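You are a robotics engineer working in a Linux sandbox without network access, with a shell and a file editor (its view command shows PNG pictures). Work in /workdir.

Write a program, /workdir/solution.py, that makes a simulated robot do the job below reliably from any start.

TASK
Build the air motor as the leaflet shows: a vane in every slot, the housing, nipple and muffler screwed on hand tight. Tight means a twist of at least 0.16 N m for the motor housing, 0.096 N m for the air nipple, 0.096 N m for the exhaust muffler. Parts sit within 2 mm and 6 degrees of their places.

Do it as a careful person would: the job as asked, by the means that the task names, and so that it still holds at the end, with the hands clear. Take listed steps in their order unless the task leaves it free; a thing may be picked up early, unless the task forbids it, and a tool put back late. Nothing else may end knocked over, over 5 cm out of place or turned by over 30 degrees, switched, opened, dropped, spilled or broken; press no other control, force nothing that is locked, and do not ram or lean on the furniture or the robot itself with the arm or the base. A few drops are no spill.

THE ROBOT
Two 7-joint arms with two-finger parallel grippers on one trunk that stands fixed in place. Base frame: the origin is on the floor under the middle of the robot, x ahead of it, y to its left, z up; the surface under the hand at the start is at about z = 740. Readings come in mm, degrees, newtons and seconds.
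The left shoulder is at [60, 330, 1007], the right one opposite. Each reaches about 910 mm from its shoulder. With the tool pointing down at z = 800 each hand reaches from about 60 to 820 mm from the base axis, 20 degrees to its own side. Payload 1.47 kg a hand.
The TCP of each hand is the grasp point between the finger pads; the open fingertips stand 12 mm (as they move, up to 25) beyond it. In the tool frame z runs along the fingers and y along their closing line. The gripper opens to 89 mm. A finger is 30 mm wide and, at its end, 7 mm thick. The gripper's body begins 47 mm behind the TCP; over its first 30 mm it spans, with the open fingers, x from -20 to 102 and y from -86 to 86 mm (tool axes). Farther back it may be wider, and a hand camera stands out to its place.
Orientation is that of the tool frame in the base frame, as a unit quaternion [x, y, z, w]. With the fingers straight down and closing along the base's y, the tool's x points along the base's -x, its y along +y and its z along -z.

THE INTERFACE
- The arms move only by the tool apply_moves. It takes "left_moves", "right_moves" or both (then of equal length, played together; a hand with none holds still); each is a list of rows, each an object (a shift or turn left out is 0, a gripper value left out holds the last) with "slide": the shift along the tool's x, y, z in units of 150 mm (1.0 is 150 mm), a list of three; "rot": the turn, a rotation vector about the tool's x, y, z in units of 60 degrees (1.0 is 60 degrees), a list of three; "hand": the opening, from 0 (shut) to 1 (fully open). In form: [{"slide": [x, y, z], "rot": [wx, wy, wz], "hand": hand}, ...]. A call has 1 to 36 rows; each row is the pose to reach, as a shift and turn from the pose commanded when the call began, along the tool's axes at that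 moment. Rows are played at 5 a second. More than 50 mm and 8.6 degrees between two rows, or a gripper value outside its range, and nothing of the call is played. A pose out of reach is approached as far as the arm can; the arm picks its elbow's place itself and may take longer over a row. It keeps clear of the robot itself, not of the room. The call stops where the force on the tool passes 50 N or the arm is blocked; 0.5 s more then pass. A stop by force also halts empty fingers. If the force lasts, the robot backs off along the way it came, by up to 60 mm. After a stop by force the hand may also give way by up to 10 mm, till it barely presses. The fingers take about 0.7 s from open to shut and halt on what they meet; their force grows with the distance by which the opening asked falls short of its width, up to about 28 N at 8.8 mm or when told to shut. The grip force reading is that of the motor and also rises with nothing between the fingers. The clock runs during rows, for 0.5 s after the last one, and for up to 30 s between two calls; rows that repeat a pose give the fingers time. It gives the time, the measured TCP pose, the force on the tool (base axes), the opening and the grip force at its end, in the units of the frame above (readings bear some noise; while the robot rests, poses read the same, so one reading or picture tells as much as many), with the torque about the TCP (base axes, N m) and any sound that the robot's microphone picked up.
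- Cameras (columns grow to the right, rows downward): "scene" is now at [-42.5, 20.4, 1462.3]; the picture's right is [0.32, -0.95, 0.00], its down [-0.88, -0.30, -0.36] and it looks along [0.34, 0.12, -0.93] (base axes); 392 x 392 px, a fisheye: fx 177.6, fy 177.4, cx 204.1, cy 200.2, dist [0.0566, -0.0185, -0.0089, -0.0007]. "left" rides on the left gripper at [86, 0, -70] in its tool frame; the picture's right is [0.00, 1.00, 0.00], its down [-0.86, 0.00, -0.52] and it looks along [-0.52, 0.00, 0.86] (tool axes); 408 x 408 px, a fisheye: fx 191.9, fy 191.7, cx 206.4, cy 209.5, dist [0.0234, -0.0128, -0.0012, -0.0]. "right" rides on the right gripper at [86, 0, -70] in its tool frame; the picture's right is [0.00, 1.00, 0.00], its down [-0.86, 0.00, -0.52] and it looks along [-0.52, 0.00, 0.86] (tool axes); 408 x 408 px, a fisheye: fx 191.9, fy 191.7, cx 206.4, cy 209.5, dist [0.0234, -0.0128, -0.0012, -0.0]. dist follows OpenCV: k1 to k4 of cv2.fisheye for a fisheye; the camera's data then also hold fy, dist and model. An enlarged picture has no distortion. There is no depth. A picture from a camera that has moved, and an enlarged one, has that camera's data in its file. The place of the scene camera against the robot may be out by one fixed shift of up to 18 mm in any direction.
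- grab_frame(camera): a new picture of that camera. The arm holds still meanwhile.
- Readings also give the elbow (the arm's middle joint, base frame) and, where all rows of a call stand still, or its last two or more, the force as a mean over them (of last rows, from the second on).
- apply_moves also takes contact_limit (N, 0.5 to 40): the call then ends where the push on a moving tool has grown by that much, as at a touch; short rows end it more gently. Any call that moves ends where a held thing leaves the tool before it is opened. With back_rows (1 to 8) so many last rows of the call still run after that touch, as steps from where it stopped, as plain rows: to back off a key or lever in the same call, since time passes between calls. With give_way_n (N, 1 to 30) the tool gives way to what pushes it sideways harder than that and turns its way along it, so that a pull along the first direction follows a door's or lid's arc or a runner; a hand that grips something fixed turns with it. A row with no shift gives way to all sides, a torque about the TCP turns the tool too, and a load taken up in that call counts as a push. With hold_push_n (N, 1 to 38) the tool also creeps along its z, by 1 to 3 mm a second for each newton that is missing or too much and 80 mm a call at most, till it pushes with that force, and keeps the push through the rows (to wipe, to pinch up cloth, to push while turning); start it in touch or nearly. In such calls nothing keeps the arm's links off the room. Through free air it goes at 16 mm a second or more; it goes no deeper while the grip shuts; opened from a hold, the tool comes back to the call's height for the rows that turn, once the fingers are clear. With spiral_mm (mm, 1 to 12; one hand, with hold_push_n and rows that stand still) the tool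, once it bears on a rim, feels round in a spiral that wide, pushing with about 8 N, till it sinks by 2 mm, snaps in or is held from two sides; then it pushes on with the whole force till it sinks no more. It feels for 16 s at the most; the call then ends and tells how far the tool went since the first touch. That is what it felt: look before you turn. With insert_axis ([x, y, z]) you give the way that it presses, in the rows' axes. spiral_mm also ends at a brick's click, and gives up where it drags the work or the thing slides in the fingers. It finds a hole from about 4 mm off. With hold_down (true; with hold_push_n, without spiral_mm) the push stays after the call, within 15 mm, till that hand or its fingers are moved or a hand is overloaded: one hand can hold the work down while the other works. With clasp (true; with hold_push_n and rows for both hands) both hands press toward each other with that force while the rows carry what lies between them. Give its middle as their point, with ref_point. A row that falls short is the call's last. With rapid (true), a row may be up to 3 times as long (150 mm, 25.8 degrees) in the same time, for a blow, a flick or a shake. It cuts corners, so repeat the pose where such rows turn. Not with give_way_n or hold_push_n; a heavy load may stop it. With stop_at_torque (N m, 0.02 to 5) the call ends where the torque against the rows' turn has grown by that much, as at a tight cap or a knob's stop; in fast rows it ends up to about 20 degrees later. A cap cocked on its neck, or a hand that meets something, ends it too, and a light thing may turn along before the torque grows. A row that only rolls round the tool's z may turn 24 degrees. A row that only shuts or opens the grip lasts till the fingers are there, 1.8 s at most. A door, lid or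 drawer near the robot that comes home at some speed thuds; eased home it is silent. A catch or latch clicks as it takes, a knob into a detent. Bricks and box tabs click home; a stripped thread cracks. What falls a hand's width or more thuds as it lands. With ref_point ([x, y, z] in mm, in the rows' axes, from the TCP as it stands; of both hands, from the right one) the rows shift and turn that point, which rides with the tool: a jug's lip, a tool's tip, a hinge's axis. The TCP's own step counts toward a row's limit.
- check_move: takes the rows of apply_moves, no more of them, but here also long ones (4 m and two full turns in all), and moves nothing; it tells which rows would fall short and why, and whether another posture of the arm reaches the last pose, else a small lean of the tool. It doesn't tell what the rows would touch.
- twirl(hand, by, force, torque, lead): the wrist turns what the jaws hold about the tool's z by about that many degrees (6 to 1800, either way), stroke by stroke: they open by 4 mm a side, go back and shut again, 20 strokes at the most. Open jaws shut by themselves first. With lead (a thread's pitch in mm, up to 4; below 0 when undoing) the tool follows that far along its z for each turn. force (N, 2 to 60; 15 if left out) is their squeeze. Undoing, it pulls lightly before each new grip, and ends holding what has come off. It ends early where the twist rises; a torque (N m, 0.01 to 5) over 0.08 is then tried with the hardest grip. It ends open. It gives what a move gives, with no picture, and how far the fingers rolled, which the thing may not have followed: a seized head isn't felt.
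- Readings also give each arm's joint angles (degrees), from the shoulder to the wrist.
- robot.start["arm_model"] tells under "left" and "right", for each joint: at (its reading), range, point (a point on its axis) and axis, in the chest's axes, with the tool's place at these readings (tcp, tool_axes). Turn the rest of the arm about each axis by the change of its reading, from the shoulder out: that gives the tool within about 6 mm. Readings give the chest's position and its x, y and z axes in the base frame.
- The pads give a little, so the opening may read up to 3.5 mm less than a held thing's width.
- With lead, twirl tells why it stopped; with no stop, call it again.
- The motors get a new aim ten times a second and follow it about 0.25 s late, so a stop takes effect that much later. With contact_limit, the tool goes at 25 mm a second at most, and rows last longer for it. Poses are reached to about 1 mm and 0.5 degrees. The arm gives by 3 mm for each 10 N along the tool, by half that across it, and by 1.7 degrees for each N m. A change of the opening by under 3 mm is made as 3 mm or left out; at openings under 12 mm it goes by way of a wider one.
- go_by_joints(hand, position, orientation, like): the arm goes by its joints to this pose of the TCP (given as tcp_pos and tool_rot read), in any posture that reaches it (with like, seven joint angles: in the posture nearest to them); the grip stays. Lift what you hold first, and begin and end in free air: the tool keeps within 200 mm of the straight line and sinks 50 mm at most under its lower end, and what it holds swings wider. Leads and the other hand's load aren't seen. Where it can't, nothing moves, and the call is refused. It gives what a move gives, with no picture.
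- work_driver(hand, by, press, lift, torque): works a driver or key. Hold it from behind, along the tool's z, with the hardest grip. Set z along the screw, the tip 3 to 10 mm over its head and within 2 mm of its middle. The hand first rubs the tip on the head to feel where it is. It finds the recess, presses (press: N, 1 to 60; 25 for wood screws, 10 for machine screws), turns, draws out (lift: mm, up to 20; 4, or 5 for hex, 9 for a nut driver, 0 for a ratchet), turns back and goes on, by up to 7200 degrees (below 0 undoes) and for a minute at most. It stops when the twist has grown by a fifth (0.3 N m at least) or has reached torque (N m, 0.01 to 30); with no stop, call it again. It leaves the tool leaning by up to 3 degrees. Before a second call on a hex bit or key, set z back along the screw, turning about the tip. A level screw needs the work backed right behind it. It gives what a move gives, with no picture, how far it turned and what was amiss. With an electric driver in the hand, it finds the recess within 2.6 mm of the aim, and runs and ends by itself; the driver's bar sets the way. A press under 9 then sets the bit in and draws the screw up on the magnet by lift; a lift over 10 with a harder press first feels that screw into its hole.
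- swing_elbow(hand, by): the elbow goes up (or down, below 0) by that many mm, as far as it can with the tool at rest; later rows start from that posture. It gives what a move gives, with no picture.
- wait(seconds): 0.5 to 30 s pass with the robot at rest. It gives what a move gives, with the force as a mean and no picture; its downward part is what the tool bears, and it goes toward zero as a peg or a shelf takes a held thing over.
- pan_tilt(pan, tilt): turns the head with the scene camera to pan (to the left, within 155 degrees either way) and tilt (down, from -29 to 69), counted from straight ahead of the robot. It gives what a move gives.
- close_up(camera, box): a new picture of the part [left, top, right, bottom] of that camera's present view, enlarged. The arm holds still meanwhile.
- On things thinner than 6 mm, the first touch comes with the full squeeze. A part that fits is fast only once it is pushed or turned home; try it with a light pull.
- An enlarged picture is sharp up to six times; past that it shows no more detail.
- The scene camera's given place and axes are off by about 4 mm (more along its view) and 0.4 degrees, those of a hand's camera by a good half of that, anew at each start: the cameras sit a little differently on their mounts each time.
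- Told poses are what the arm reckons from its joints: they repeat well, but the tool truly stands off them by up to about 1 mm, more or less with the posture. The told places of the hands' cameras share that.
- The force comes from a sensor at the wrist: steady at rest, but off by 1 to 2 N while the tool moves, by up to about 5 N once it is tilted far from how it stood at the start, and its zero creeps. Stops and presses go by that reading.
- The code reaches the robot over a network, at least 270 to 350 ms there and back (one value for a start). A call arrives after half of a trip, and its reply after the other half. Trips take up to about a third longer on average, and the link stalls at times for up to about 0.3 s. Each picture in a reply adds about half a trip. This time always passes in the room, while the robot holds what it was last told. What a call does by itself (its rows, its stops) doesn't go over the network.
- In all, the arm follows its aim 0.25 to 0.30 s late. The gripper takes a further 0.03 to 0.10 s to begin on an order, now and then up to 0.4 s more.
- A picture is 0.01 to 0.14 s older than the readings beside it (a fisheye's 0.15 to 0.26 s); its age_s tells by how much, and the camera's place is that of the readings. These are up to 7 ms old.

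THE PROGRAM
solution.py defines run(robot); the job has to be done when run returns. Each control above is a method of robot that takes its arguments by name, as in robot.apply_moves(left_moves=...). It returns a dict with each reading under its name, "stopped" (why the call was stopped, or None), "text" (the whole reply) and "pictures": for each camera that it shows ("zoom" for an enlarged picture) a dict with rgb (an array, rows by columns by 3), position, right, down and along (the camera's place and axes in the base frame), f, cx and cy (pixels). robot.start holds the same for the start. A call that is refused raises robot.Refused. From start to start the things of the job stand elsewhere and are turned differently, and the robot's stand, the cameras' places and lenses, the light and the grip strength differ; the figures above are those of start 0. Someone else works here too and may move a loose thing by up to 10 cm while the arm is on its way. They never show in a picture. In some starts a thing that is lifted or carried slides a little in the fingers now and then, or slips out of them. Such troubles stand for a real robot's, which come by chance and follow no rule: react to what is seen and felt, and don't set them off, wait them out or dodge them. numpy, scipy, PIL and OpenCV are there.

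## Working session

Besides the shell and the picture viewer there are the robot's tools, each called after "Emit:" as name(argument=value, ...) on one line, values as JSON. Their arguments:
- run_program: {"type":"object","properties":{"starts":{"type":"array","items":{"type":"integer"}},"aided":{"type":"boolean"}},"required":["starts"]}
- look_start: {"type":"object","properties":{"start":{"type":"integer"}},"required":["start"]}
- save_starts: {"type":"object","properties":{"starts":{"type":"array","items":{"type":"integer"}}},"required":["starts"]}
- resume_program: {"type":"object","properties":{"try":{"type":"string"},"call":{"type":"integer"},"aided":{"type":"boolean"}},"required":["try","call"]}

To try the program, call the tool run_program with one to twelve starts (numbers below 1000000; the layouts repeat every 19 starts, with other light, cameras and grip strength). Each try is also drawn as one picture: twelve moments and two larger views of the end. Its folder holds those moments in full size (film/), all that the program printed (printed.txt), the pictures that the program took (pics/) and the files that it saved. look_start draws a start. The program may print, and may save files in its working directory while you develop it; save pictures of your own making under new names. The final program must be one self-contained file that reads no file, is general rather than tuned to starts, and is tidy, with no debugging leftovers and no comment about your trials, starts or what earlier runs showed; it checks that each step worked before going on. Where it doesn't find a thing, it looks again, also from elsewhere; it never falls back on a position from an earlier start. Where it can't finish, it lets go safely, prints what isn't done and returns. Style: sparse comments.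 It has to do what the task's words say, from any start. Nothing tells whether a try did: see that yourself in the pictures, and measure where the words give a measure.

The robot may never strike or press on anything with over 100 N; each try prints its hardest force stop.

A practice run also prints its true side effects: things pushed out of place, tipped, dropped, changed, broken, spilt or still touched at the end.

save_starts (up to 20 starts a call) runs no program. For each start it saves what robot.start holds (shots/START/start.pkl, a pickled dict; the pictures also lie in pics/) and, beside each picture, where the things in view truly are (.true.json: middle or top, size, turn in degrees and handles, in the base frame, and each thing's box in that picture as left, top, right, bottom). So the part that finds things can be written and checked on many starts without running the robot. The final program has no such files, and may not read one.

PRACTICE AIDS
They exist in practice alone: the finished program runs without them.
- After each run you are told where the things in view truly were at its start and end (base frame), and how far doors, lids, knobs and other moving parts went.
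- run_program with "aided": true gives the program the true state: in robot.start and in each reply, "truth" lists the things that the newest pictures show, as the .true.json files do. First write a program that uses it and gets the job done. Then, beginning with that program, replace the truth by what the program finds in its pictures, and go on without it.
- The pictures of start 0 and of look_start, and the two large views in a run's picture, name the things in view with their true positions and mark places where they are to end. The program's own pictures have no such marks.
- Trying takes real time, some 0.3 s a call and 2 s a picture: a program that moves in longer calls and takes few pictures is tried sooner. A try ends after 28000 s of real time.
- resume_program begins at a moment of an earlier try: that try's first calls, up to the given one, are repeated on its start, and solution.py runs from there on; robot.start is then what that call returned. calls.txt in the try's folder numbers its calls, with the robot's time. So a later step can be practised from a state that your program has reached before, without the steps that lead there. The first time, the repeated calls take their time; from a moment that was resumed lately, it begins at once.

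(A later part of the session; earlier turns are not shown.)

```bash
cd /workdir && wc -l src/* && cat src/a_geom.py src/b_shapes.py src/c_vision.py
```

```text
   83 src/a_geom.py
  196 src/b_shapes.py
  182 src/c_vision.py
  152 src/c_zfind.py
  213 src/d_arm.py
  314 src/e_cell.py
  156 src/f_plan.py
  256 src/g_hands.py
  275 src/h_job.py
 1827 total
"""Builds the air motor with two arms, guided by edge models of the parts in the hand cameras."""
import math
from collections import namedtuple
from contextlib import suppress
from functools import cached_property, lru_cache, reduce
from itertools import chain, product

import cv2
import numpy as np
from scipy.spatial.transform import Rotation

inv = np.linalg.inv
norm = np.linalg.norm
X, Y, Z = np.eye(3)


class Trouble(Exception):
    """A step did not work and may be tried again."""


class Impasse(Trouble):
    """There is no use in trying again."""


# ---------------------------------------------------------------- poses (4 x 4, mm and degrees)

def pose(p=(0, 0, 0), R=np.eye(3)):
    T = np.eye(4)
    T[:3, :3], T[:3, 3] = R, p
    return T


def shift(x=0.0, y=0.0, z=0.0):
    return pose((x, y, z))


def turn(vector):
    return pose(R=cv2.Rodrigues(np.radians(np.asarray(vector, float)))[0])


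def turn_of(T):
    return Rotation.from_matrix(T[:3, :3]).as_rotvec(degrees=True)


def spot(T):
    return T[:3, 3]


def apply(T, points):
    return np.asarray(points, float) @ T[:3, :3].T + spot(T)


def unit(v):
    return v / (norm(v, axis=-1, keepdims=True) + 1e-12)


def angle(a, b):
    return math.degrees(math.acos(np.clip(unit(a) @ unit(b), -1, 1)))


def heading(v):
    return math.degrees(math.atan2(v[1], v[0]))


def tilt(T):
    return angle(T[:3, 2], Z)


def wrap(degrees, period=360):
    return (degrees + period / 2) % period - period / 2


def aim(yaw=0.0, pitch=0.0):
    """Tool turned downward; at yaw 0 the camera is on the -x side and pitch leans the fingers to +x."""
    return turn(Z * yaw) @ turn(Y * (180 - pitch))


def yaw_of(tool):
    return heading(tool[:3, 1]) - 90


def grid(*axes):
    return np.stack(np.meshgrid(*axes, indexing='ij'), -1).reshape(-1, len(axes))


# ---------------------------------------------------------------- shapes

def largest(*values):
    return reduce(np.maximum, values)


class Shape:
    """A thing in its own frame: solids for sight lines and clearance, edges for finding it in pictures."""

    def __init__(self, name, height=0.0, radius=0.0, period=360):
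        self.name, self.height, self.radius, self.period = name, height, radius, period
        self.solids, self.flanks, self.edges = [], [], []

    def tube(self, r, z0, z1, bore=-99, x=0.0, bore_x=0.0, outlined=True):
        self.solids.append(lambda a, b, c: largest(np.hypot(a - x, b) - r, bore - np.hypot(a - bore_x, b), z0 - c, c - z1))
        if outlined:
            self.flanks.append((x, r, z0, r, z1))
        return self

    def lathe(self, *profile):
        radii, levels = zip(*profile)
        self.solids.append(lambda a, b, c: largest(np.hypot(a, b) - np.interp(c, levels, radii), levels[0] - c, c - levels[-1]))
        self.flanks += [(0, *low, *high) for low, high in zip(profile, profile[1:])]
        for r, z in profile:
            self.ring(z, r)
        return self

    def block(self, xs, ys, zs):
        self.solids.append(lambda a, b, c: largest(xs[0] - a, a - xs[1], ys[0] - b, b - ys[1], zs[0] - c, c - zs[1]))
        return self

    def hexagon(self, across, z0, z1, levels):
        self.solids.append(lambda a, b, c: largest(np.maximum(abs(b), abs(a) * 0.866 + abs(b) * 0.5) - across / 2,
                                                   z0 - c, c - z1))
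        corners = [turn(Z * 60 * k)[:3, 0] * across / math.sqrt(3) for k in range(7)]
        for a, b in zip(corners, corners[1:]):
            for z in levels:
                self.line(a + Z * z, b + Z * z)
            self.line(a + Z * z0, a + Z * z1)
        return self

    def ring(self, z, *radii, x=0.0):
        for r in radii:
            a = np.linspace(0, 2 * np.pi, int(14 + 3 * r), endpoint=False)
            self.edges.append(np.c_[x + r * np.cos(a), r * np.sin(a), z + 0 * a, -np.sin(a), np.cos(a), 0 * a])
        return self

    def line(self, a, b, step=1.3):
        self.edges.append(line(a, b, step))
        return self

    @cached_property
    def hull(self):
        return np.vstack(self.edges)[:, :3]

    def distance(self, points):
        return reduce(np.minimum, [solid(*np.moveaxis(points, -1, 0)) for solid in self.solids])

    def outline(self, eye):
        """Points and directions of all edges, with the flanks of round solids as seen from eye."""
        rows = list(self.edges)
        for x, r0, z0, r1, z1 in self.flanks:
            d = eye - X * x
            lean = (r0 + (r1 - r0) * (d[2] - z0) / (z1 - z0)) / (norm(d[:2]) + 1e-6)
            for side in (-1, 1) if abs(lean) < 0.9 else ():
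                out = turn(Z * (heading(d) + side * math.degrees(math.acos(lean))))[:3, 0]
                rows.append(line(X * x + out * r0 + Z * z0, X * x + out * r1 + Z * z1, 1.3 + r0 / 25))
        return np.vstack(rows)


def line(a, b, step):
    a, b = np.array(a, float), np.array(b, float)
    n = max(1, int(norm(b - a) / step))
    along = (np.arange(n)[:, None] + 1) / (n + 1)
    return np.c_[a + along * (b - a), np.tile(unit(b - a), (n, 1))]


# Heights above the manifold's foot; its x axis points to the dowel pin and the red IN port.
DECK, BOSS, ROTOR_SEAT, PIN_TOP, PIN_X, PORT_X = 22.0, 34.0, 26.6, 74.8, 24.65, 66.15


def manifold_shape():
    s = Shape('manifold', BOSS, 86).block((-82, 82), (-33, 33), (0, DECK))
    s.tube(29, DECK, BOSS, bore=13.1, outlined=False).tube(1.9, BOSS, PIN_TOP, x=PIN_X)
    s.ring(BOSS - 0.35, 28.62, 14.2)
    for k in (-1, 1):
        s.ring(DECK, 13.15, 7.9, x=k * PORT_X)
        s.line((-77, k * 32.85, DECK), (77, k * 32.85, DECK), 2.5).line((k * 81.9, -28, DECK), (k * 81.9, 28, DECK), 2.5)
    return s


def rotor_shape():
    s = Shape('rotor', 79.5, 20, 60).tube(5, 0, 7.6, outlined=False).tube(20, 7.6, 43.1).tube(4.9, 43.1, 78.3)
    s.ring(79.5, 3.6).ring(7.8, 19.95).ring(0, 4.2)
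    for k in range(6):
        T = turn(Z * 60 * k)
        s.line(*apply(T, [(9, -1.85, 43.05), (9, 1.85, 43.05)]), 0.9)
        for y in (-1.85, 1.85):
            s.line(*apply(T, [(9, y, 43.05), (19.6, y, 43.05)]), 1.0)
        a = np.radians(np.linspace(10, 50, 8) + 60 * k)
        s.edges.append(np.c_[19.93 * np.cos(a), 19.93 * np.sin(a), 43.05 + 0 * a, -np.sin(a), np.cos(a), 0 * a])
    return s


def vane_shape():
    s = Shape('vane', 35.6, 5.2, 180).block((-5, 5), (-1.5, 1.5), (0, 35.6))
    for k, z in product((-1, 1), (0, 35.6)):
        s.line((-5, 1.5 * k, z), (5, 1.5 * k, z), 0.9).line((5 * k, -1.5, z), (5 * k, 1.5, z), 0.5)
    for x, y in product((-5, 5), (-1.5, 1.5)):
        s.line((x, y, 0), (x, y, 35.6))
    return s


def fitting_shape(name, *top):
    s = Shape(name, top[-1][1], 10, 60).lathe((5.1, 0), (6.2, 1.2), (6.2, 8.8)).lathe(*top)
    return s.hexagon(17.05, 8.8, 20.1, (9.67, 19.35))


def rack_shape(long, wide, high):
    s = Shape('rack', high, long + 5, 180).block((-wide, wide), (-long, long), (0, high))
    for k in (-1, 1):
        s.line((k * wide, -long, high), (k * wide, long, high), 4).line((-wide, k * long, high), (wide, k * long, high))
    return s


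def stand_shape(lean):
    """The room that a leaflet stand takes behind its front edge."""
    s = Shape('stand', 0, 500).line((0, -150, 0), (0, 150, 0), 3)
    s.solids.append(lambda a, b, c: largest((np.minimum(lean * c, 120) - a) / math.hypot(1, lean), abs(b) - 260, c - 270))
    return s


MANIFOLD = manifold_shape()
BEARING = (Shape('bearing', 8, 13, 0).tube(13, 0, 8, bore=5)
           .ring(8, 12.71, 11.04, 6.92, 5.26).ring(0.23, 13).ring(0, 11.04, 6.92, 5.26))
LINER = (Shape('liner', 36, 29.1).tube(29.05, 0, 36, bore=23.4, bore_x=-3.06).ring(36, 2.69, x=PIN_X)
         .ring(35.84, 29.05).ring(35.62, 23.42, x=-3.06).ring(0.16, 29.05).ring(0.38, 23.42, x=-3.06))
ROTOR = rotor_shape()
VANE = vane_shape()
PLATE = (Shape('end plate', 14.2, 29.1).tube(29, 0, 6, bore=5.4, outlined=False)
         .tube(17, 6, 13.4, bore=13.1).tube(16.3, 13, 14.2, bore=14.1, outlined=False)
         .ring(5.71, 29.07).ring(6, 5.9).ring(14.3, 16.21, 14.18).ring(6, 2.68, x=PIN_X).ring(0.35, 29.05, 5.9))
HOUSING = (Shape('housing', 69.3, 32.4, 60).tube(32.35, 0, 56.8).hexagon(44.45, 56.8, 69.3, (69.3,))
           .ring(69.3, 6.49).ring(56.8, 32.39).ring(1, 32.35).ring(0, 29.6))
NIPPLE = fitting_shape('nipple', (6, 20.1), (6, 27.1), (4, 29.1), (4, 32.1), (5.85, 34.1), (5.85, 37.1), (4, 39.1), (4, 44.1))
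MUFFLER = fitting_shape('muffler', (7.75, 20.1), (6.2, 39.8), (4.5, 42.1))
VANE_RACK = rack_shape(115, 19.7, 16.5)
BEARING_RACK = rack_shape(135.3, 28.1, 15)
RACK_PLACES = {VANE_RACK: [(VANE, shift(y=y, z=3.9)) for y in range(-90, 91, 36)],
               BEARING_RACK: [(BEARING, shift(y=y, z=24)) for y in (42.5, -13.5)]}
LEAFLET = stand_shape(0.24)
LEAFLET_BACK = stand_shape(0.8)


def tip(opening):
    """How far the fingertips stand beyond the TCP."""
    return math.sqrt(55 ** 2 - (opening / 2 - 9.03) ** 2) - 29.84


def open_fingers_shape():
    s = Shape('fingers')
    for k in (-1, 1):
        s.line((-13.5, 44.06 * k, -16), (-13.5, 44.06 * k, 6)).line((-9, 44.06 * k, 10), (9, 44.06 * k, 10))
        s.line((17.5, 50.44 * k, -6), (17.5, 50.44 * k, 5)).line((9.5, 57.3 * k, -17), (9.5, 57.3 * k, -5))
        s.line((16.2, 46.2 * k, 9.35), (16.2, 49.9 * k, 9.35), 0.4)
    return s


OPEN_FINGERS = open_fingers_shape()


@lru_cache(maxsize=None)
def fingers_shape(opening):
    s, h, end = Shape('fingers', 0, 110), opening / 2, tip(opening)
    s.solids.append(lambda a, b, c: largest(np.hypot(np.maximum(abs(a) - 14, 0), np.maximum(c - end + 3, 0)) - 3,
                                            h - abs(b), abs(b) - h - 6))
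    s.solids.append(lambda a, b, c: largest(abs(a) - 9.5, h + 5 - abs(b), abs(b) - h - 13, c - end + 8))
    return s


@lru_cache(maxsize=None)
def hand_points(opening):
    """The surface of fingers, links, gripper body, camera and wrist in the tool frame."""
    h, end, span = opening / 2, tip(opening), np.linspace
    corner = [(k * (13.9 + 2.6 * math.cos(a)), end - 2.6 + 2.6 * math.sin(a)) for k in (-1, 1) for a in span(0, np.pi / 2, 5)]
    plate = np.r_[corner, grid(span(-9, 9, 7), [end]), grid(span(-16.5, 16.5, 11), end - span(5, 38, 11))]
    side = np.vstack([np.insert(plate, 1, y, 1) for y in (h, h + 6)]
                     + [grid(span(-9.5, 9.5, 5), [h + 13], end - span(8, 40, 9)),
                        grid(span(-18, 18, 4), span(h, h + 20, 4), [end - 40]),
                        grid(span(-18, 18, 4), span(8, 57 + 0.33 * opening, 9), [-24, -38])])
    a = span(0, 2 * np.pi, 24, endpoint=False)
    wrist = [np.c_[48 * np.cos(a), 48 * np.sin(a), z + 0 * a] for z in span(-110, -290, 8)]
    return np.vstack([side, side * [1, -1, 1], grid(span(-21, 21, 5), span(-55, 55, 11), [-47, -75, -100]),
                      grid(span(30, 103, 7), span(-25, 25, 5), [-47, -75, -100]), *wrist])


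# ---------------------------------------------------------------- pictures

SIGHT = 0.8 + 160 * np.linspace(0, 1, 60) ** 1.6
SIGHT_GAP = np.minimum(SIGHT / 4 - 0.5, 0.8)


class View:
    """An enlarged picture with its camera's pose."""

    def __init__(self, picture, camera, fingers=()):
        self.rgb, self.camera, self.fingers = picture['rgb'], camera, fingers
        self.f, self.centre = picture['f'], np.array([picture['cx'], picture['cy']])
        self.size = self.rgb.shape[0]
        self.image = cv2.GaussianBlur(self.rgb.astype(np.float32), (0, 0), 0.8)
        gx, gy = (cv2.Sobel(self.image, cv2.CV_32F, *d) / 8 for d in ((1, 0), (0, 1)))
        self.slope = np.sqrt((gx * gx + gy * gy).sum(2))
        self.grain = max(0.6, float(np.percentile(self.slope, 30)))
        doubled = np.dstack([(gx * gx - gy * gy).sum(2), 2 * (gx * gy).sum(2)])
        self.flow = doubled / (self.slope ** 2 + (4 * self.grain) ** 2)[..., None]
        self.flows = {0: self.flow}

    def project(self, points):
        Q = (points - spot(self.camera)) @ self.camera[:3, :3]
        return self.centre + self.f * Q[..., :2] / np.maximum(Q[..., 2:], 1)

    def on_level(self, pixels, z):
        rays = np.insert((pixels - self.centre) / self.f, 2, 1, -1) @ self.camera[:3, :3].T
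        return spot(self.camera) + rays * (z - self.camera[2, 3]) / np.minimum(rays[..., 2:], -0.05)

    def scale(self, point):
        """Pixels per mm at a point."""
        return self.f / max(30, (point - spot(self.camera)) @ self.camera[:3, 2])

    def shows(self, pixels, margin=3):
        return ((pixels > margin) & (pixels < self.size - 1 - margin)).all(-1)

    @cached_property
    def colours(self):
        """How much each pixel has of each colour, judged against the grey of the bench."""
        logs = np.log(self.image + 6)
        grey = np.ptp(logs, axis=2) < 0.35
        r, g, b = np.moveaxis(logs - (np.median(logs[grey], 0) if grey.any() else 0), 2, 0)
        plain = cv2.erode((abs(r - b) < 0.3).astype(np.uint8), np.ones((5, 5)))
        masks = {'red': (r - g > 0.2) & (r - g > 2 * (g - b)), 'blue': b - r > 0.18,
                 'brass': (g - b > 0.25) & (r - g < 0.7),
                 'brown': (r - b > 0.3) & (r - g > 0.12) & (r - g < 2.5 * (g - b) + 0.3),
                 'umber': (r - g > 0.37) & (abs(g - b - 0.7 * (r - g)) < 0.4 * (r - g)),
                 'bright': np.clip(2.5 * g, 0, 1) * plain, 'dark': np.clip(-1.5 * g - 0.2, 0, 1) * plain,
                 'steel': np.clip(self.slope / (10 * self.grain) - 0.4, 0, 1) * plain}
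        return {name: mask.astype(np.float32) for name, mask in masks.items()}

    @cached_property
    def past_fingers(self):
        """1 for the pixels that no finger covers."""
        mask = np.ones(self.slope.shape, np.uint8)
        for points in self.fingers:
            cv2.fillConvexPoly(mask, cv2.convexHull(self.project(points).astype(np.int32)), 0)
        return cv2.erode(mask, np.ones((9, 9)))

    def share(self, colour, points):
        """The share of the points that have the colour."""
        pixels = self.project(np.asarray(points))[None]
        return float((sample(self.colours[colour], pixels) * self.shows(pixels)).mean())

    def blurred_flow(self, blur):
        blur = round(blur * 2) / 2
        if blur not in self.flows:
            self.flows[blur] = cv2.GaussianBlur(self.flow * self.past_fingers[..., None], (0, 0), blur)
        return self.flows[blur]

    def unhidden(self, points, things, gap=SIGHT_GAP):
        """Which points have a free line of sight past the things."""
        sight = points[:, None] + unit(spot(self.camera) - points)[:, None] * SIGHT[:, None]
        clear = np.ones(len(points), bool)
        for shape, T in things:
            near = clear & (norm(points - spot(T), axis=1) < shape.radius + shape.height + SIGHT[-1])
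            if near.any() and shape.solids:
                clear[near] = (shape.distance(apply(inv(T), sight[near])) > gap).all(1)
        return clear

    def edges(self, shape, T, others=(), most=9999):
        """The shape's edge points (and directions) that neither it nor the others hide."""
        rows = shape.outline(apply(inv(T), spot(self.camera)))
        rows = rows[::1 + len(rows) // most]
        rows = rows[self.shows(self.project(apply(T, rows[:, :3])), -20)]
        rows = rows[self.unhidden(apply(T, rows[:, :3]), [(shape, T)], -0.25)]
        return rows[self.unhidden(apply(T, rows[:, :3]), others)]

    def trace(self, rows, T):
        """Edge points in the base frame, their pixels and the edges' normals in the picture."""
        points = apply(T, rows[:, :3])
        pixels = self.project(points)
        along = unit(self.project(points + 0.1 * rows[:, 3:] @ T[:3, :3].T) - pixels)
        return points, pixels, along[:, ::-1] * [1, -1]

    def nearest_edges(self, pixels, normals, reach):
        """Offset along each normal to the best edge in reach, and whether there is one."""
        steps = np.arange(-math.ceil(reach) - 1, math.ceil(reach) + 1.1, 0.5)
        across = pixels[:, None] + steps[:, None] * normals[:, None]
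        along = (normals[:, ::-1] * [1, -1])[:, None]
        profile = sum(sample(self.image, across + k * along) for k in (-2, -1, 0, 1, 2)) / 5
        g, steps = norm(profile[:, 2:] - profile[:, :-2], axis=2), steps[2:-2]
        a, b, c = g[:, :-2], g[:, 1:-1], g[:, 2:]
        worth = np.where((b > a) & (b >= c) & (b > 2.5 * self.grain), np.sqrt(b) * np.exp(-(steps / reach) ** 2), 0)
        best = np.arange(len(pixels)), worth.argmax(1)
        a, b, c = a[best], b[best], c[best]
        offsets = steps[best[1]] + 0.25 * (a - c) / np.minimum(a - 2 * b + c, -1e-6)
        return offsets, (worth[best] > 0) & self.shows(pixels)

    def match(self, rows, T, shifts=np.zeros((1, 3)), blur=0.0):
        """How well the picture's edges run along the model's (-1 to 1), for each shift of it."""
        points, _, normals = self.trace(rows, T)
        pixels = self.project(points + shifts[:, None])
        doubled = np.c_[normals[:, 0] ** 2 - normals[:, 1] ** 2, 2 * normals.prod(1)]
        return ((sample(self.blurred_flow(blur), pixels) * doubled).sum(2) * self.shows(pixels)).mean(1)


def sample(image, pixels):
    pixels = pixels.astype(np.float32)
    return cv2.remap(image, pixels[..., 0], pixels[..., 1], cv2.INTER_LINEAR, borderMode=cv2.BORDER_REPLICATE)


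def fit(views, shape, T, spread, others=(), reach=2.0, prior=None, axes=np.eye(3)):
    """Pose that lays the shape's edges on the pictures' edges, and how well they agree.

    spread says how far (along and about the given axes) the shape's middle may lie from the prior pose."""
    prior = T if prior is None else prior
    middle = Z * shape.height / 2
    frame = np.kron(np.eye(2), axes)
    stiffness = frame @ np.diag(1 / np.square(spread)) @ frame.T
    for k, part in enumerate((1, 0.7, 0.5, 0.35, 0.25, 0.15, 0, 0)):
        if k in (0, 3, 6):
            seen = [(view, view.edges(shape, T, others)) for view in views]
            seen = [(view, rows) for view, rows in seen if len(rows) > 8]
        if not seen:
            return T, 0.0
        centre, slopes, misses, widths = apply(T, middle), [], [], []
        for view, rows in seen:
            points, pixels, normals = view.trace(rows, T)
            width = float(np.clip(part * reach * view.scale(centre), 2, 30))
            offsets, found = view.nearest_edges(pixels, normals, width)
            g = np.stack([((view.project(points + 0.01 * e) - pixels) * normals).sum(1) * 100 for e in np.eye(3)], 1)
            slopes.append(np.c_[g, np.radians(np.cross(points - centre, g))][found])
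            misses.append(offsets[found])
            widths.append(np.full(found.sum(), width / 3))
        J, miss, width = np.vstack(slopes), np.concatenate(misses), np.concatenate(widths)
        off = np.r_[centre - apply(prior, middle), turn_of(T @ inv(prior))]
        step = np.zeros(6)
        for _ in range(4):
            weight = 25 / (len(miss) + 30) / (1 + ((miss - J @ step) / width) ** 2)
            step = np.linalg.solve(J.T @ (weight[:, None] * J) + stiffness, J.T @ (weight * miss) - stiffness @ off)
        T = pose(centre + step[:3]) @ turn(step[3:]) @ pose(-centre) @ T
    return T, float(np.mean([view.match(rows, T)[0] for view, rows in seen]))


def best_fit(fits):
    return max(fits, key=lambda item: item[1])


def search(views, shape, guesses, shifts, others=(), blur=1.0, keep=3):
    """The best few of the guessed poses, each at its best shift."""
    found = []
    for T in guesses:
        seen = [(view, view.edges(shape, T, others, 250)) for view in views]
        scores = [view.match(rows, T, shifts, blur * view.scale(spot(T))) for view, rows in seen if len(rows) > 12]
        if scores:
            found.append((sum(scores).max(), pose(shifts[sum(scores).argmax()]) @ T))
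    return [T for _, T in sorted(found, key=lambda item: -item[0])[:keep]]


def disc(radius, step):
    points = grid(*[np.arange(-(radius // step), radius // step + 1) * step] * 2, [0])
    return points[norm(points, axis=1) <= radius]


def locate(view, shape, guesses, radius, spread, others=()):
    """Pose and score of a shape that stands within radius of one of the guesses."""
    step = max(0.6, radius / 14)
    starts = search([view], shape, guesses, disc(radius, step), others, step / 2)
    return best_fit([fit([view], shape, T, spread, others, 0.6 + step) for T in starts] + [(guesses[0], 0.0)])
```

```bash
cd /workdir && cat src/c_zfind.py src/d_arm.py
```

```text
# ---------------------------------------------------------------- finding things on the bench

def spins(period, step):
    return [turn(Z * a) for a in np.arange(0, period or 1, step)]


def resting(shape, lean, height, rolls=(0,), step=7.5):
    """Poses of a shape that leans over by an angle, with its middle at a height above the origin."""
    return [S @ shift(z=height) @ turn(X * lean) @ turn(Z * roll) @ shift(z=-shape.height / 2)
            for S in spins(360, step) for roll in rolls]


# How each thing shows up from afar: its colour, the level and size of that patch, and its poses about the patch.
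LOOKS = {
    MANIFOLD: ('bright', DECK, 60, spins(180, 5)),
    VANE_RACK: ('brown', 16, 90, [turn(Z * a) for a in range(-6, 7, 2)]),
    BEARING_RACK: ('brown', 15, 100, [turn(Z * a) for a in range(-6, 7, 2)]),
    HOUSING: ('red', 40, 36, spins(60, 10)),
    PLATE: ('brass', 8, 29, [shift()]),
    LINER: ('dark', 20, 32, spins(360, 45)),
    ROTOR: ('steel', 38, 24, spins(60, 10) + resting(ROTOR, 27, 37.6, (0, 20, 40), 30)),
    MUFFLER: ('brass', 9, 15, resting(MUFFLER, 96, 8.2)),
    NIPPLE: ('steel', 9, 15, resting(NIPPLE, 90, 8.5, (0, 30))),
    BEARING: ('blue', 8, 12, [shift()]),
    VANE: ('umber', 2, 10, []),
}
# How a part may lie after a fall: its greatest lean, the step between leans, and its turns about its own axis.
TUMBLES = {HOUSING: (180, 15, (0, 30)), PLATE: (180, 15, (0,)), LINER: (90, 15, (0, 120, 240)), ROTOR: (120, 12, (0, 30)),
           MUFFLER: (120, 12, (0, 30)), NIPPLE: (120, 10, (0, 30)), BEARING: (90, 15, (0,)), VANE: (90, 10, (0, 45, 90, 135))}
IN_RING = Shape('ring').ring(DECK, 10.5, x=PORT_X).hull
ANY_POSE = (9, 9, 9, 15, 15, 15)


def middle_of(shape, T):
    return apply(T, Z * shape.height / 2)


def room(points, things, most=30.0):
    """How far each point is from the nearest of the things."""
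    gaps = np.full(points.shape[:-1], float(most))
    for shape, T in things:
        near = norm(points - middle_of(shape, T), axis=-1) < math.hypot(shape.radius, shape.height / 2) + 1.5 * most
        if near.any():
            gaps[near] = np.minimum(gaps[near], shape.distance(apply(inv(T), points[near])))
    return gaps


def sure(shape):
    """The score from which a fit is believed; the nipple is nearly as grey as the bench."""
    return {NIPPLE: 0.36, BEARING: 0.58}.get(shape, 0.45)


def leeway(T):
    """How far a thing that rests on the bench may differ from a pose that was tried."""
    return (9, 9, 0.15, 0.2, 0.2, 15) if tilt(T) < 5 else (9, 9, 0.7, 3, 3, 15)


def levelled(T, bench):
    """A pose that was seen nearly upright, or nearly on the bench as well, made exactly so."""
    x, y, z = spot(T)
    return shift(x, y, bench if abs(z - bench) < 1.5 else z) @ turn(Z * heading(T[:3, 0])) if tilt(T) < 3.5 else T


def find_hole(view, shape, T):
    """Turns a liner or end plate to where the picture shows its dowel hole."""
    level = 36 if shape is LINER else 6
    hole = Shape('hole').ring(level, 2.65, x=PIN_X).edges[0]
    return max((T @ S for S in spins(360, 2)), key=lambda S: view.match(hole, S, blur=view.scale(spot(S)) * 0.3)[0])


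def patches(view, shape, bench, wanted, known, count):
    """The most telling patches of a shape's colour and size that the known things don't account for."""
    colour, level, size, _ = LOOKS[shape]
    span = np.arange(-400, 400, 2.0)
    cells = view.on_level(np.full(2, view.size / 2), bench + level) + grid(span, span, [0]).reshape(len(span), -1, 3)
    pixels = view.project(cells)
    mask = sample(view.colours[colour] * view.past_fingers, pixels) * view.shows(pixels) * wanted(cells)
    mask[mask > 0] *= view.unhidden(view.on_level(pixels[mask > 0], bench), known, 3)
    patch = cv2.GaussianBlur(mask, (0, 0), size / 3.3) - cv2.GaussianBlur(mask, (0, 0), size / 1.6)
    peaks = (patch == cv2.dilate(patch, np.ones((size // 2 * 2 + 1,) * 2))) & (patch > 0.02)
    return pixels[peaks][np.argsort(-patch[peaks])[:count]]


def footing(view, pixel, shape, bench, known):
    """Where a shape that shows at a pixel rests, be it on the bench or on one of the known things."""
    points = np.array([view.on_level(pixel, bench + z) for z in np.arange(LOOKS[shape][1], 130, 2)])
    return points[view.unhidden(points, known).argmax()] - Z * LOOKS[shape][1]


def credit(view, shape, T, known):
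    """1 for a pose in plain sight, less where known things hide most of it and 0 where it cannot be."""
    points = apply(T, view.edges(shape, T)[:, :3])
    if not len(points) or (room(apply(T, shape.hull), known, 1) < 0.5).mean() > 0.7:
        return 0.0
    if shape is VANE and view.share('umber', apply(T, grid([-2, 2], [0], range(14, 35, 3)))) < 0.4:
        return 0.0
    return min(1.0, view.unhidden(points, known).mean() / 0.6)


def relief(centre, reach, bench, known):
    """A function that tells the height of the bench or of what stands on it, thin things aside."""
    span = np.arange(-reach, reach, 2.0)
    cells = grid(span, span, np.arange(0, 100, 2.0)) + np.r_[centre[:2], bench]
    heights = np.where(room(cells, known, 1) < 0.5, cells[:, 2], bench).reshape(len(span), len(span), -1).max(2)
    heights = cv2.erode(heights.T.astype(np.float32), np.ones((3, 3)))
    return lambda points: sample(heights, (points[..., :2] - centre[:2] + reach) / 2)


def likely_poses(view, shape, seed, radius, bench, known):
    """Out of all the ways in which a part may rest near a seed point, the ones that suit a picture best."""
    most, stride, rolls = TUMBLES[shape]
    height = relief(seed, radius + shape.radius + shape.height / 2, bench, known)
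    step = max(1.2, shape.radius / 11, radius / 22)
    shifts, found = disc(radius, step), [(-1, pose(seed))]
    for lean in range(0, most + 1, stride):
        for T in resting(shape, lean, 0, rolls, stride / max(math.sin(math.radians(lean)), 0.3)):
            points = apply(pose(seed) @ T, shape.hull[::1 + len(shape.hull) // 60])
            rises = (height(points + shifts[:, None]) - points[:, 2]).max(1)
            T = pose(seed + Z * rises[len(rises) // 2]) @ T
            shifts[:, 2] = rises - rises[len(rises) // 2]
            rows = view.edges(shape, T, (), 150)
            if len(rows) > 12:
                scores = view.match(rows, T, shifts, 0.6 * step * view.scale(spot(T)))
                found.append((scores.max(), pose(shifts[scores.argmax()]) @ T))
    return [T for _, T in sorted(found, key=lambda item: -item[0])[:25]]


def recognise(views, shape, poses, radius, known, depth=0):
    """Pose and score of the shape within radius of one of the poses, and within depth of its level."""
    view = views[0]
    step = float(np.clip(max(2.2 / view.scale(spot(poses[0])), radius / (10 if depth else 16)), 1, 4))
    shifts = np.vstack([disc(radius, step) + Z * z for z in np.linspace(-depth, depth, 1 + int(depth / step))])
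    found = [(poses[0], 0.0)]
    for T in search(views, shape, poses, shifts, (), step / 2, 6):
        spread = ANY_POSE if depth else leeway(T)
        if shape in (LINER, PLATE) and tilt(T) < 45:
            T = find_hole(view, shape, fit(views, shape, T, spread, known, 0.6 + step)[0])
        T, score = fit(views, shape, T, spread, known, 0.6 + step)
        if shape is MANIFOLD:
            T = max((T, T @ turn(Z * 180)), key=lambda S: view.share('red', apply(S, IN_RING)))
        found.append((T, score * credit(view, shape, T, known)))
    return best_fit(found)


def find_stand(view, shape, near):
    """A leaflet stand by its front edge: the first of the clearest long edges behind the given point."""
    offsets, yaws = np.arange(0, 140.0, 0.5), np.arange(-22, 22.1, 0.5)
    scores = np.array([view.match(shape.edges[0], pose(near) @ turn(Z * yaw), offsets[:, None] * X) for yaw in yaws])
    first = np.argmax(scores.max(0) > 0.96 * scores.max())
    return scores.max(), pose(near + X * (offsets[first] - 4)) @ turn(Z * yaws[scores[:, first].argmax()])


# ---------------------------------------------------------------- arms

FULL_OPENING = 89.0
CAMERA_MOUNT = pose((85.6, 0, -70.2)) @ turn(Y * -31.3) @ turn(Z * 90)
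EASY_POSTURE = np.array([0, 10, 0, 110, 0, 90, 0.0])


class Kinematics:
    """The kinematics of one arm."""

    def __init__(self, start, side):
        model = start['arm_model'][side]
        chest = pose(start['chest position'], np.array(start['chest axes']).T)
        self.at, self.limits = np.array(model['at']), np.array(model['range'])
        self.points = apply(chest, model['point'])
        self.axes = unit(np.array(model['axis']) @ chest[:3, :3].T)
        self.tool = chest @ pose(model['tcp'], np.array(model['tool_axes']).T)
        self.shoulder = self.points[0]

    def forward(self, joints):
        T, points, axes = np.eye(4), [], []
        for point, axis, change in zip(self.points, self.axes, joints - self.at):
            points.append(apply(T, point))
            axes.append(T[:3, :3] @ axis)
            S = turn(axis * change)
            S[:3, 3] = point - S[:3, :3] @ point
            T = T @ S
        return T @ self.tool, np.array(points), np.array(axes)

    def solve(self, goal):
        """Joint angles for a tool pose, or None where it is out of reach."""
        joints = EASY_POSTURE.copy()
        T, _, axes = self.forward(joints)
        joints[0] = heading(spot(goal) - self.shoulder) * axes[0, 2]
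        joints[6] = wrap(yaw_of(goal) - yaw_of(T) - joints[0] * axes[0, 2]) * np.sign(axes[6, 2])
        for _ in range(25):
            T, points, axes = self.forward(joints)
            error = np.r_[(spot(goal) - spot(T)) / 300, np.radians(turn_of(goal @ inv(T)))]
            if norm(error) < 2e-3:
                joints[6] = wrap(joints[6])
                return joints
            J = np.c_[np.cross(axes, spot(T) - points) / 300, axes].T
            change = np.degrees(J.T @ np.linalg.solve(J @ J.T + 1e-3 * np.eye(6), error))
            joints += change * min(1, 25 / abs(change).max())
        return None

    def slack(self, goal):
        """Degrees left to the nearest joint limit; below 0 where the pose is not well within reach."""
        joints = self.solve(pose(4 * unit((spot(goal) - self.shoulder) * [1, 1, 0])) @ goal)
        if joints is None:
            return -1.0
        return min((joints - self.limits[:, 0]).min(), (self.limits[:, 1] - joints).min())


class Arm:
    def __init__(self, link, side):
        self.link, self.side, self.sign = link, side, 1 if side == 'left' else -1
        self.kinematics = Kinematics(link.reading, side)
        self.mount, self.calibrated = CAMERA_MOUNT, False
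        self.lens = link.reading['pictures'][side]
        self.home = pose((300, 450 * self.sign, 1000)) @ aim(90 * self.sign)
        self.aimed, self.asked = self.tool, FULL_OPENING

    def read(self, name):
        return np.array(self.link.reading[f'{self.side}_{name}'], float)

    @property
    def tool(self):
        return pose(self.read('tcp_pos'), Rotation.from_quat(self.read('tool_rot')).as_matrix())

    frame = tool

    @property
    def opening(self):
        return float(self.read('opening'))

    @property
    def empty(self):
        """Whether the fingers have come as far as they were asked to."""
        return self.opening < self.asked + 1

    def stretch(self, tool):
        """How far the wrist is from the shoulder at a tool pose."""
        return norm(apply(tool, Z * -260) - self.kinematics.shoulder)

    def fingers(self, opening=None):
        return fingers_shape(round(self.opening if opening is None else opening)), self.tool

    def look(self, point, radius, masked=(-1, 1)):
        """An enlarged picture of the sphere about a point."""
        Q = apply(inv(self.tool @ self.mount), point)
        middle = np.array([self.lens['cx'], self.lens['cy']]) + unit(Q[:2]) * self.lens['f'] * math.radians(angle(Q, Z))
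        size = self.lens['rgb'].shape[0]
        half = int(np.clip(self.lens['f'] * math.atan2(radius, norm(Q)), 34, size / 2 - 1))
        u, v = np.clip(middle, half, size - half).astype(int).tolist()
        reply = self.link.ask('close_up', camera=self.side, box=[u - half, v - half, u + half, v + half])
        hand = hand_points(round(self.opening))
        fingers = [apply(self.tool, hand[(hand[:, 2] > -22) & (hand[:, 1] * k > 0)]) for k in masked]
        return View(reply['pictures']['zoom'], self.tool @ self.mount, fingers)

    def calibrate(self):
        """Finds where the camera really sits from the outline of the open fingers."""
        tool = self.tool
        views = [self.look(apply(tool, (0, y, 2)), 26, ()) for y in (-47, 47)]
        shifts = grid(*[np.arange(-9, 9.1, 1.0)] * 3) @ tool[:3, :3].T
        scores = sum(view.match(view.edges(OPEN_FINGERS, tool), tool, shifts, 4) for view in views)
        T, score = fit(views, OPEN_FINGERS, pose(shifts[scores.argmax()]) @ tool, (9, 9, 9, 0.25, 0.25, 0.25), reach=1.2)
        if score > 0.7:
            self.mount, self.calibrated = inv(T) @ tool @ self.mount, True

    def nudge(self, steps, opening=None, **options):
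        """Runs through poses given from the last commanded one, one a row; True unless the move was stopped."""
        hand = {} if opening is None else {'hand': min(1.0, opening / FULL_OPENING)}
        self.asked = self.asked if opening is None else opening
        for first in range(0, len(steps), 36):
            base = inv(steps[first - 1]) if first else np.eye(4)
            rows = [{'slide': (spot(base @ T) / 150).tolist(), 'rot': (turn_of(base @ T) / 60).tolist(), **hand}
                    for T in steps[first:first + 36]]
            if self.link.call('apply_moves', **{f'{self.side}_moves': rows}, **options)['stopped']:
                self.aimed = self.tool
                return False
        miss = inv(self.aimed @ steps[-1]) @ self.tool
        share = 0.35 if norm(spot(miss)) < 1.5 and norm(turn_of(miss)) < 1 else 1
        self.aimed = self.aimed @ steps[-1] @ pose(share * spot(miss)) @ turn(share * turn_of(miss))
        return True

    def play(self, poses, opening=None, **options):
        return self.nudge([inv(self.aimed) @ T for T in poses], opening, **options)

    def go(self, poses, opening=None):
        if not self.play(poses, opening):
            raise Trouble(f'the {self.side} arm stopped on its way: {self.link.reading["stopped"]}')

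    def route(self, start, goal, step=45.0):
        """Rows from pose to pose, turning the way that keeps the last joint within its range."""
        spin = wrap(yaw_of(goal) - yaw_of(start))
        way = spot(goal) - spot(start)
        ends = [self.kinematics.solve(T) for T in (start, goal)] if abs(spin) > 25 or norm(way[:2]) > 60 else [None]
        if all(joints is not None for joints in ends):
            wrist = (ends[1][6] - ends[0][6]) * self.sign
            spin = wrist + wrap(spin - wrist)
        lean = turn_of(inv(turn(Z * spin) @ start) @ goal)
        count = max(1, math.ceil(norm(way) / step), math.ceil((abs(spin) + norm(lean)) / 8))
        return [pose(spot(start) + t * way, (turn(Z * spin * t) @ start @ turn(lean * t))[:3, :3])
                for t in np.arange(1, count + 1) / count]

    def move(self, goal, opening=None, step=45.0, rest=0, **options):
        return self.play(self.route(self.aimed, goal, step) + [goal] * rest, opening, **options)

    def lift(self, height, step, rest=0):
        goal = shift(z=height) @ self.aimed
        self.go(self.route(self.aimed, goal, step) + [goal] * rest)

    def settle(self, goal, **options):
        """Repeats a move that has missed, by way of a detour since the joints ignore very small steps."""
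        for _ in range(2):
            if norm((spot(goal) - spot(self.tool)) * [1, 1, 0.7]) > 0.7 or norm(turn_of(inv(self.tool) @ goal)) > 0.6:
                self.play(self.route(self.aimed, shift(z=2) @ goal, 10) + [goal] * 2, **options)

    def touch(self, depth, force=4):
        """Goes down slowly till the hand meets something; False where it doesn't."""
        return not self.play([shift(z=-z) @ self.aimed for z in np.arange(1, depth + 0.5)], contact_limit=force)

    def wiggle(self):
        """Circles by a hair while bearing down lightly, so that a part slides in over its chamfer."""
        steps = [turn(Z * 90 * k) @ shift(1, 0, -1 - k / 7) for k in range(8)] + [shift(z=-1.5)]
        self.play([pose(spot(S)) @ self.aimed for S in steps])

    def rub(self, radius, force):
        """Goes round in small circles while pushing down with a force."""
        steps = [pose(turn(Z * 45 * k)[:3, 0] * radius) for k in range(24)]
        self.nudge(steps + [np.eye(4)] * 2, hold_push_n=force)
        self.aimed = self.tool

    def grip(self, opening):
        self.nudge([np.eye(4)], opening)
        return self.opening

    def unfold(self):
        """Goes to the waiting place, in the posture with the widest reach."""
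        self.link.call('go_by_joints', hand=self.side, position=spot(self.home).tolist(),
                       orientation=Rotation.from_matrix(self.home[:3, :3]).as_quat().tolist(),
                       like=self.kinematics.solve(self.home).tolist())
        self.aimed = self.tool

    def withdraw(self):
        """Goes up and back to the waiting place without turning, from any posture, and unfolds there."""
        for mask in (Z, np.ones(3)):
            way = (spot(self.home) - spot(self.aimed)) * mask
            self.play([pose(way * t) @ self.aimed for t in np.linspace(0, 1, 2 + int(norm(way) / 30))[1:]])
        self.unfold()

    def is_at(self, goal):
        return norm(spot(self.tool) - spot(goal)) < 6 and norm(turn_of(inv(self.tool) @ goal)) < 4


class Link:
    """The robot and its latest readings."""

    def __init__(self, robot):
        self.robot, self.reading = robot, robot.start

    def call(self, name, **arguments):
        self.reading = self.ask(name, **arguments)
        return self.reading

    def ask(self, name, **arguments):
        try:
            return getattr(self.robot, name)(**arguments)
        except self.robot.Refused as refusal:
            raise Trouble(f'the robot refused: {refusal}') from refusal
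```

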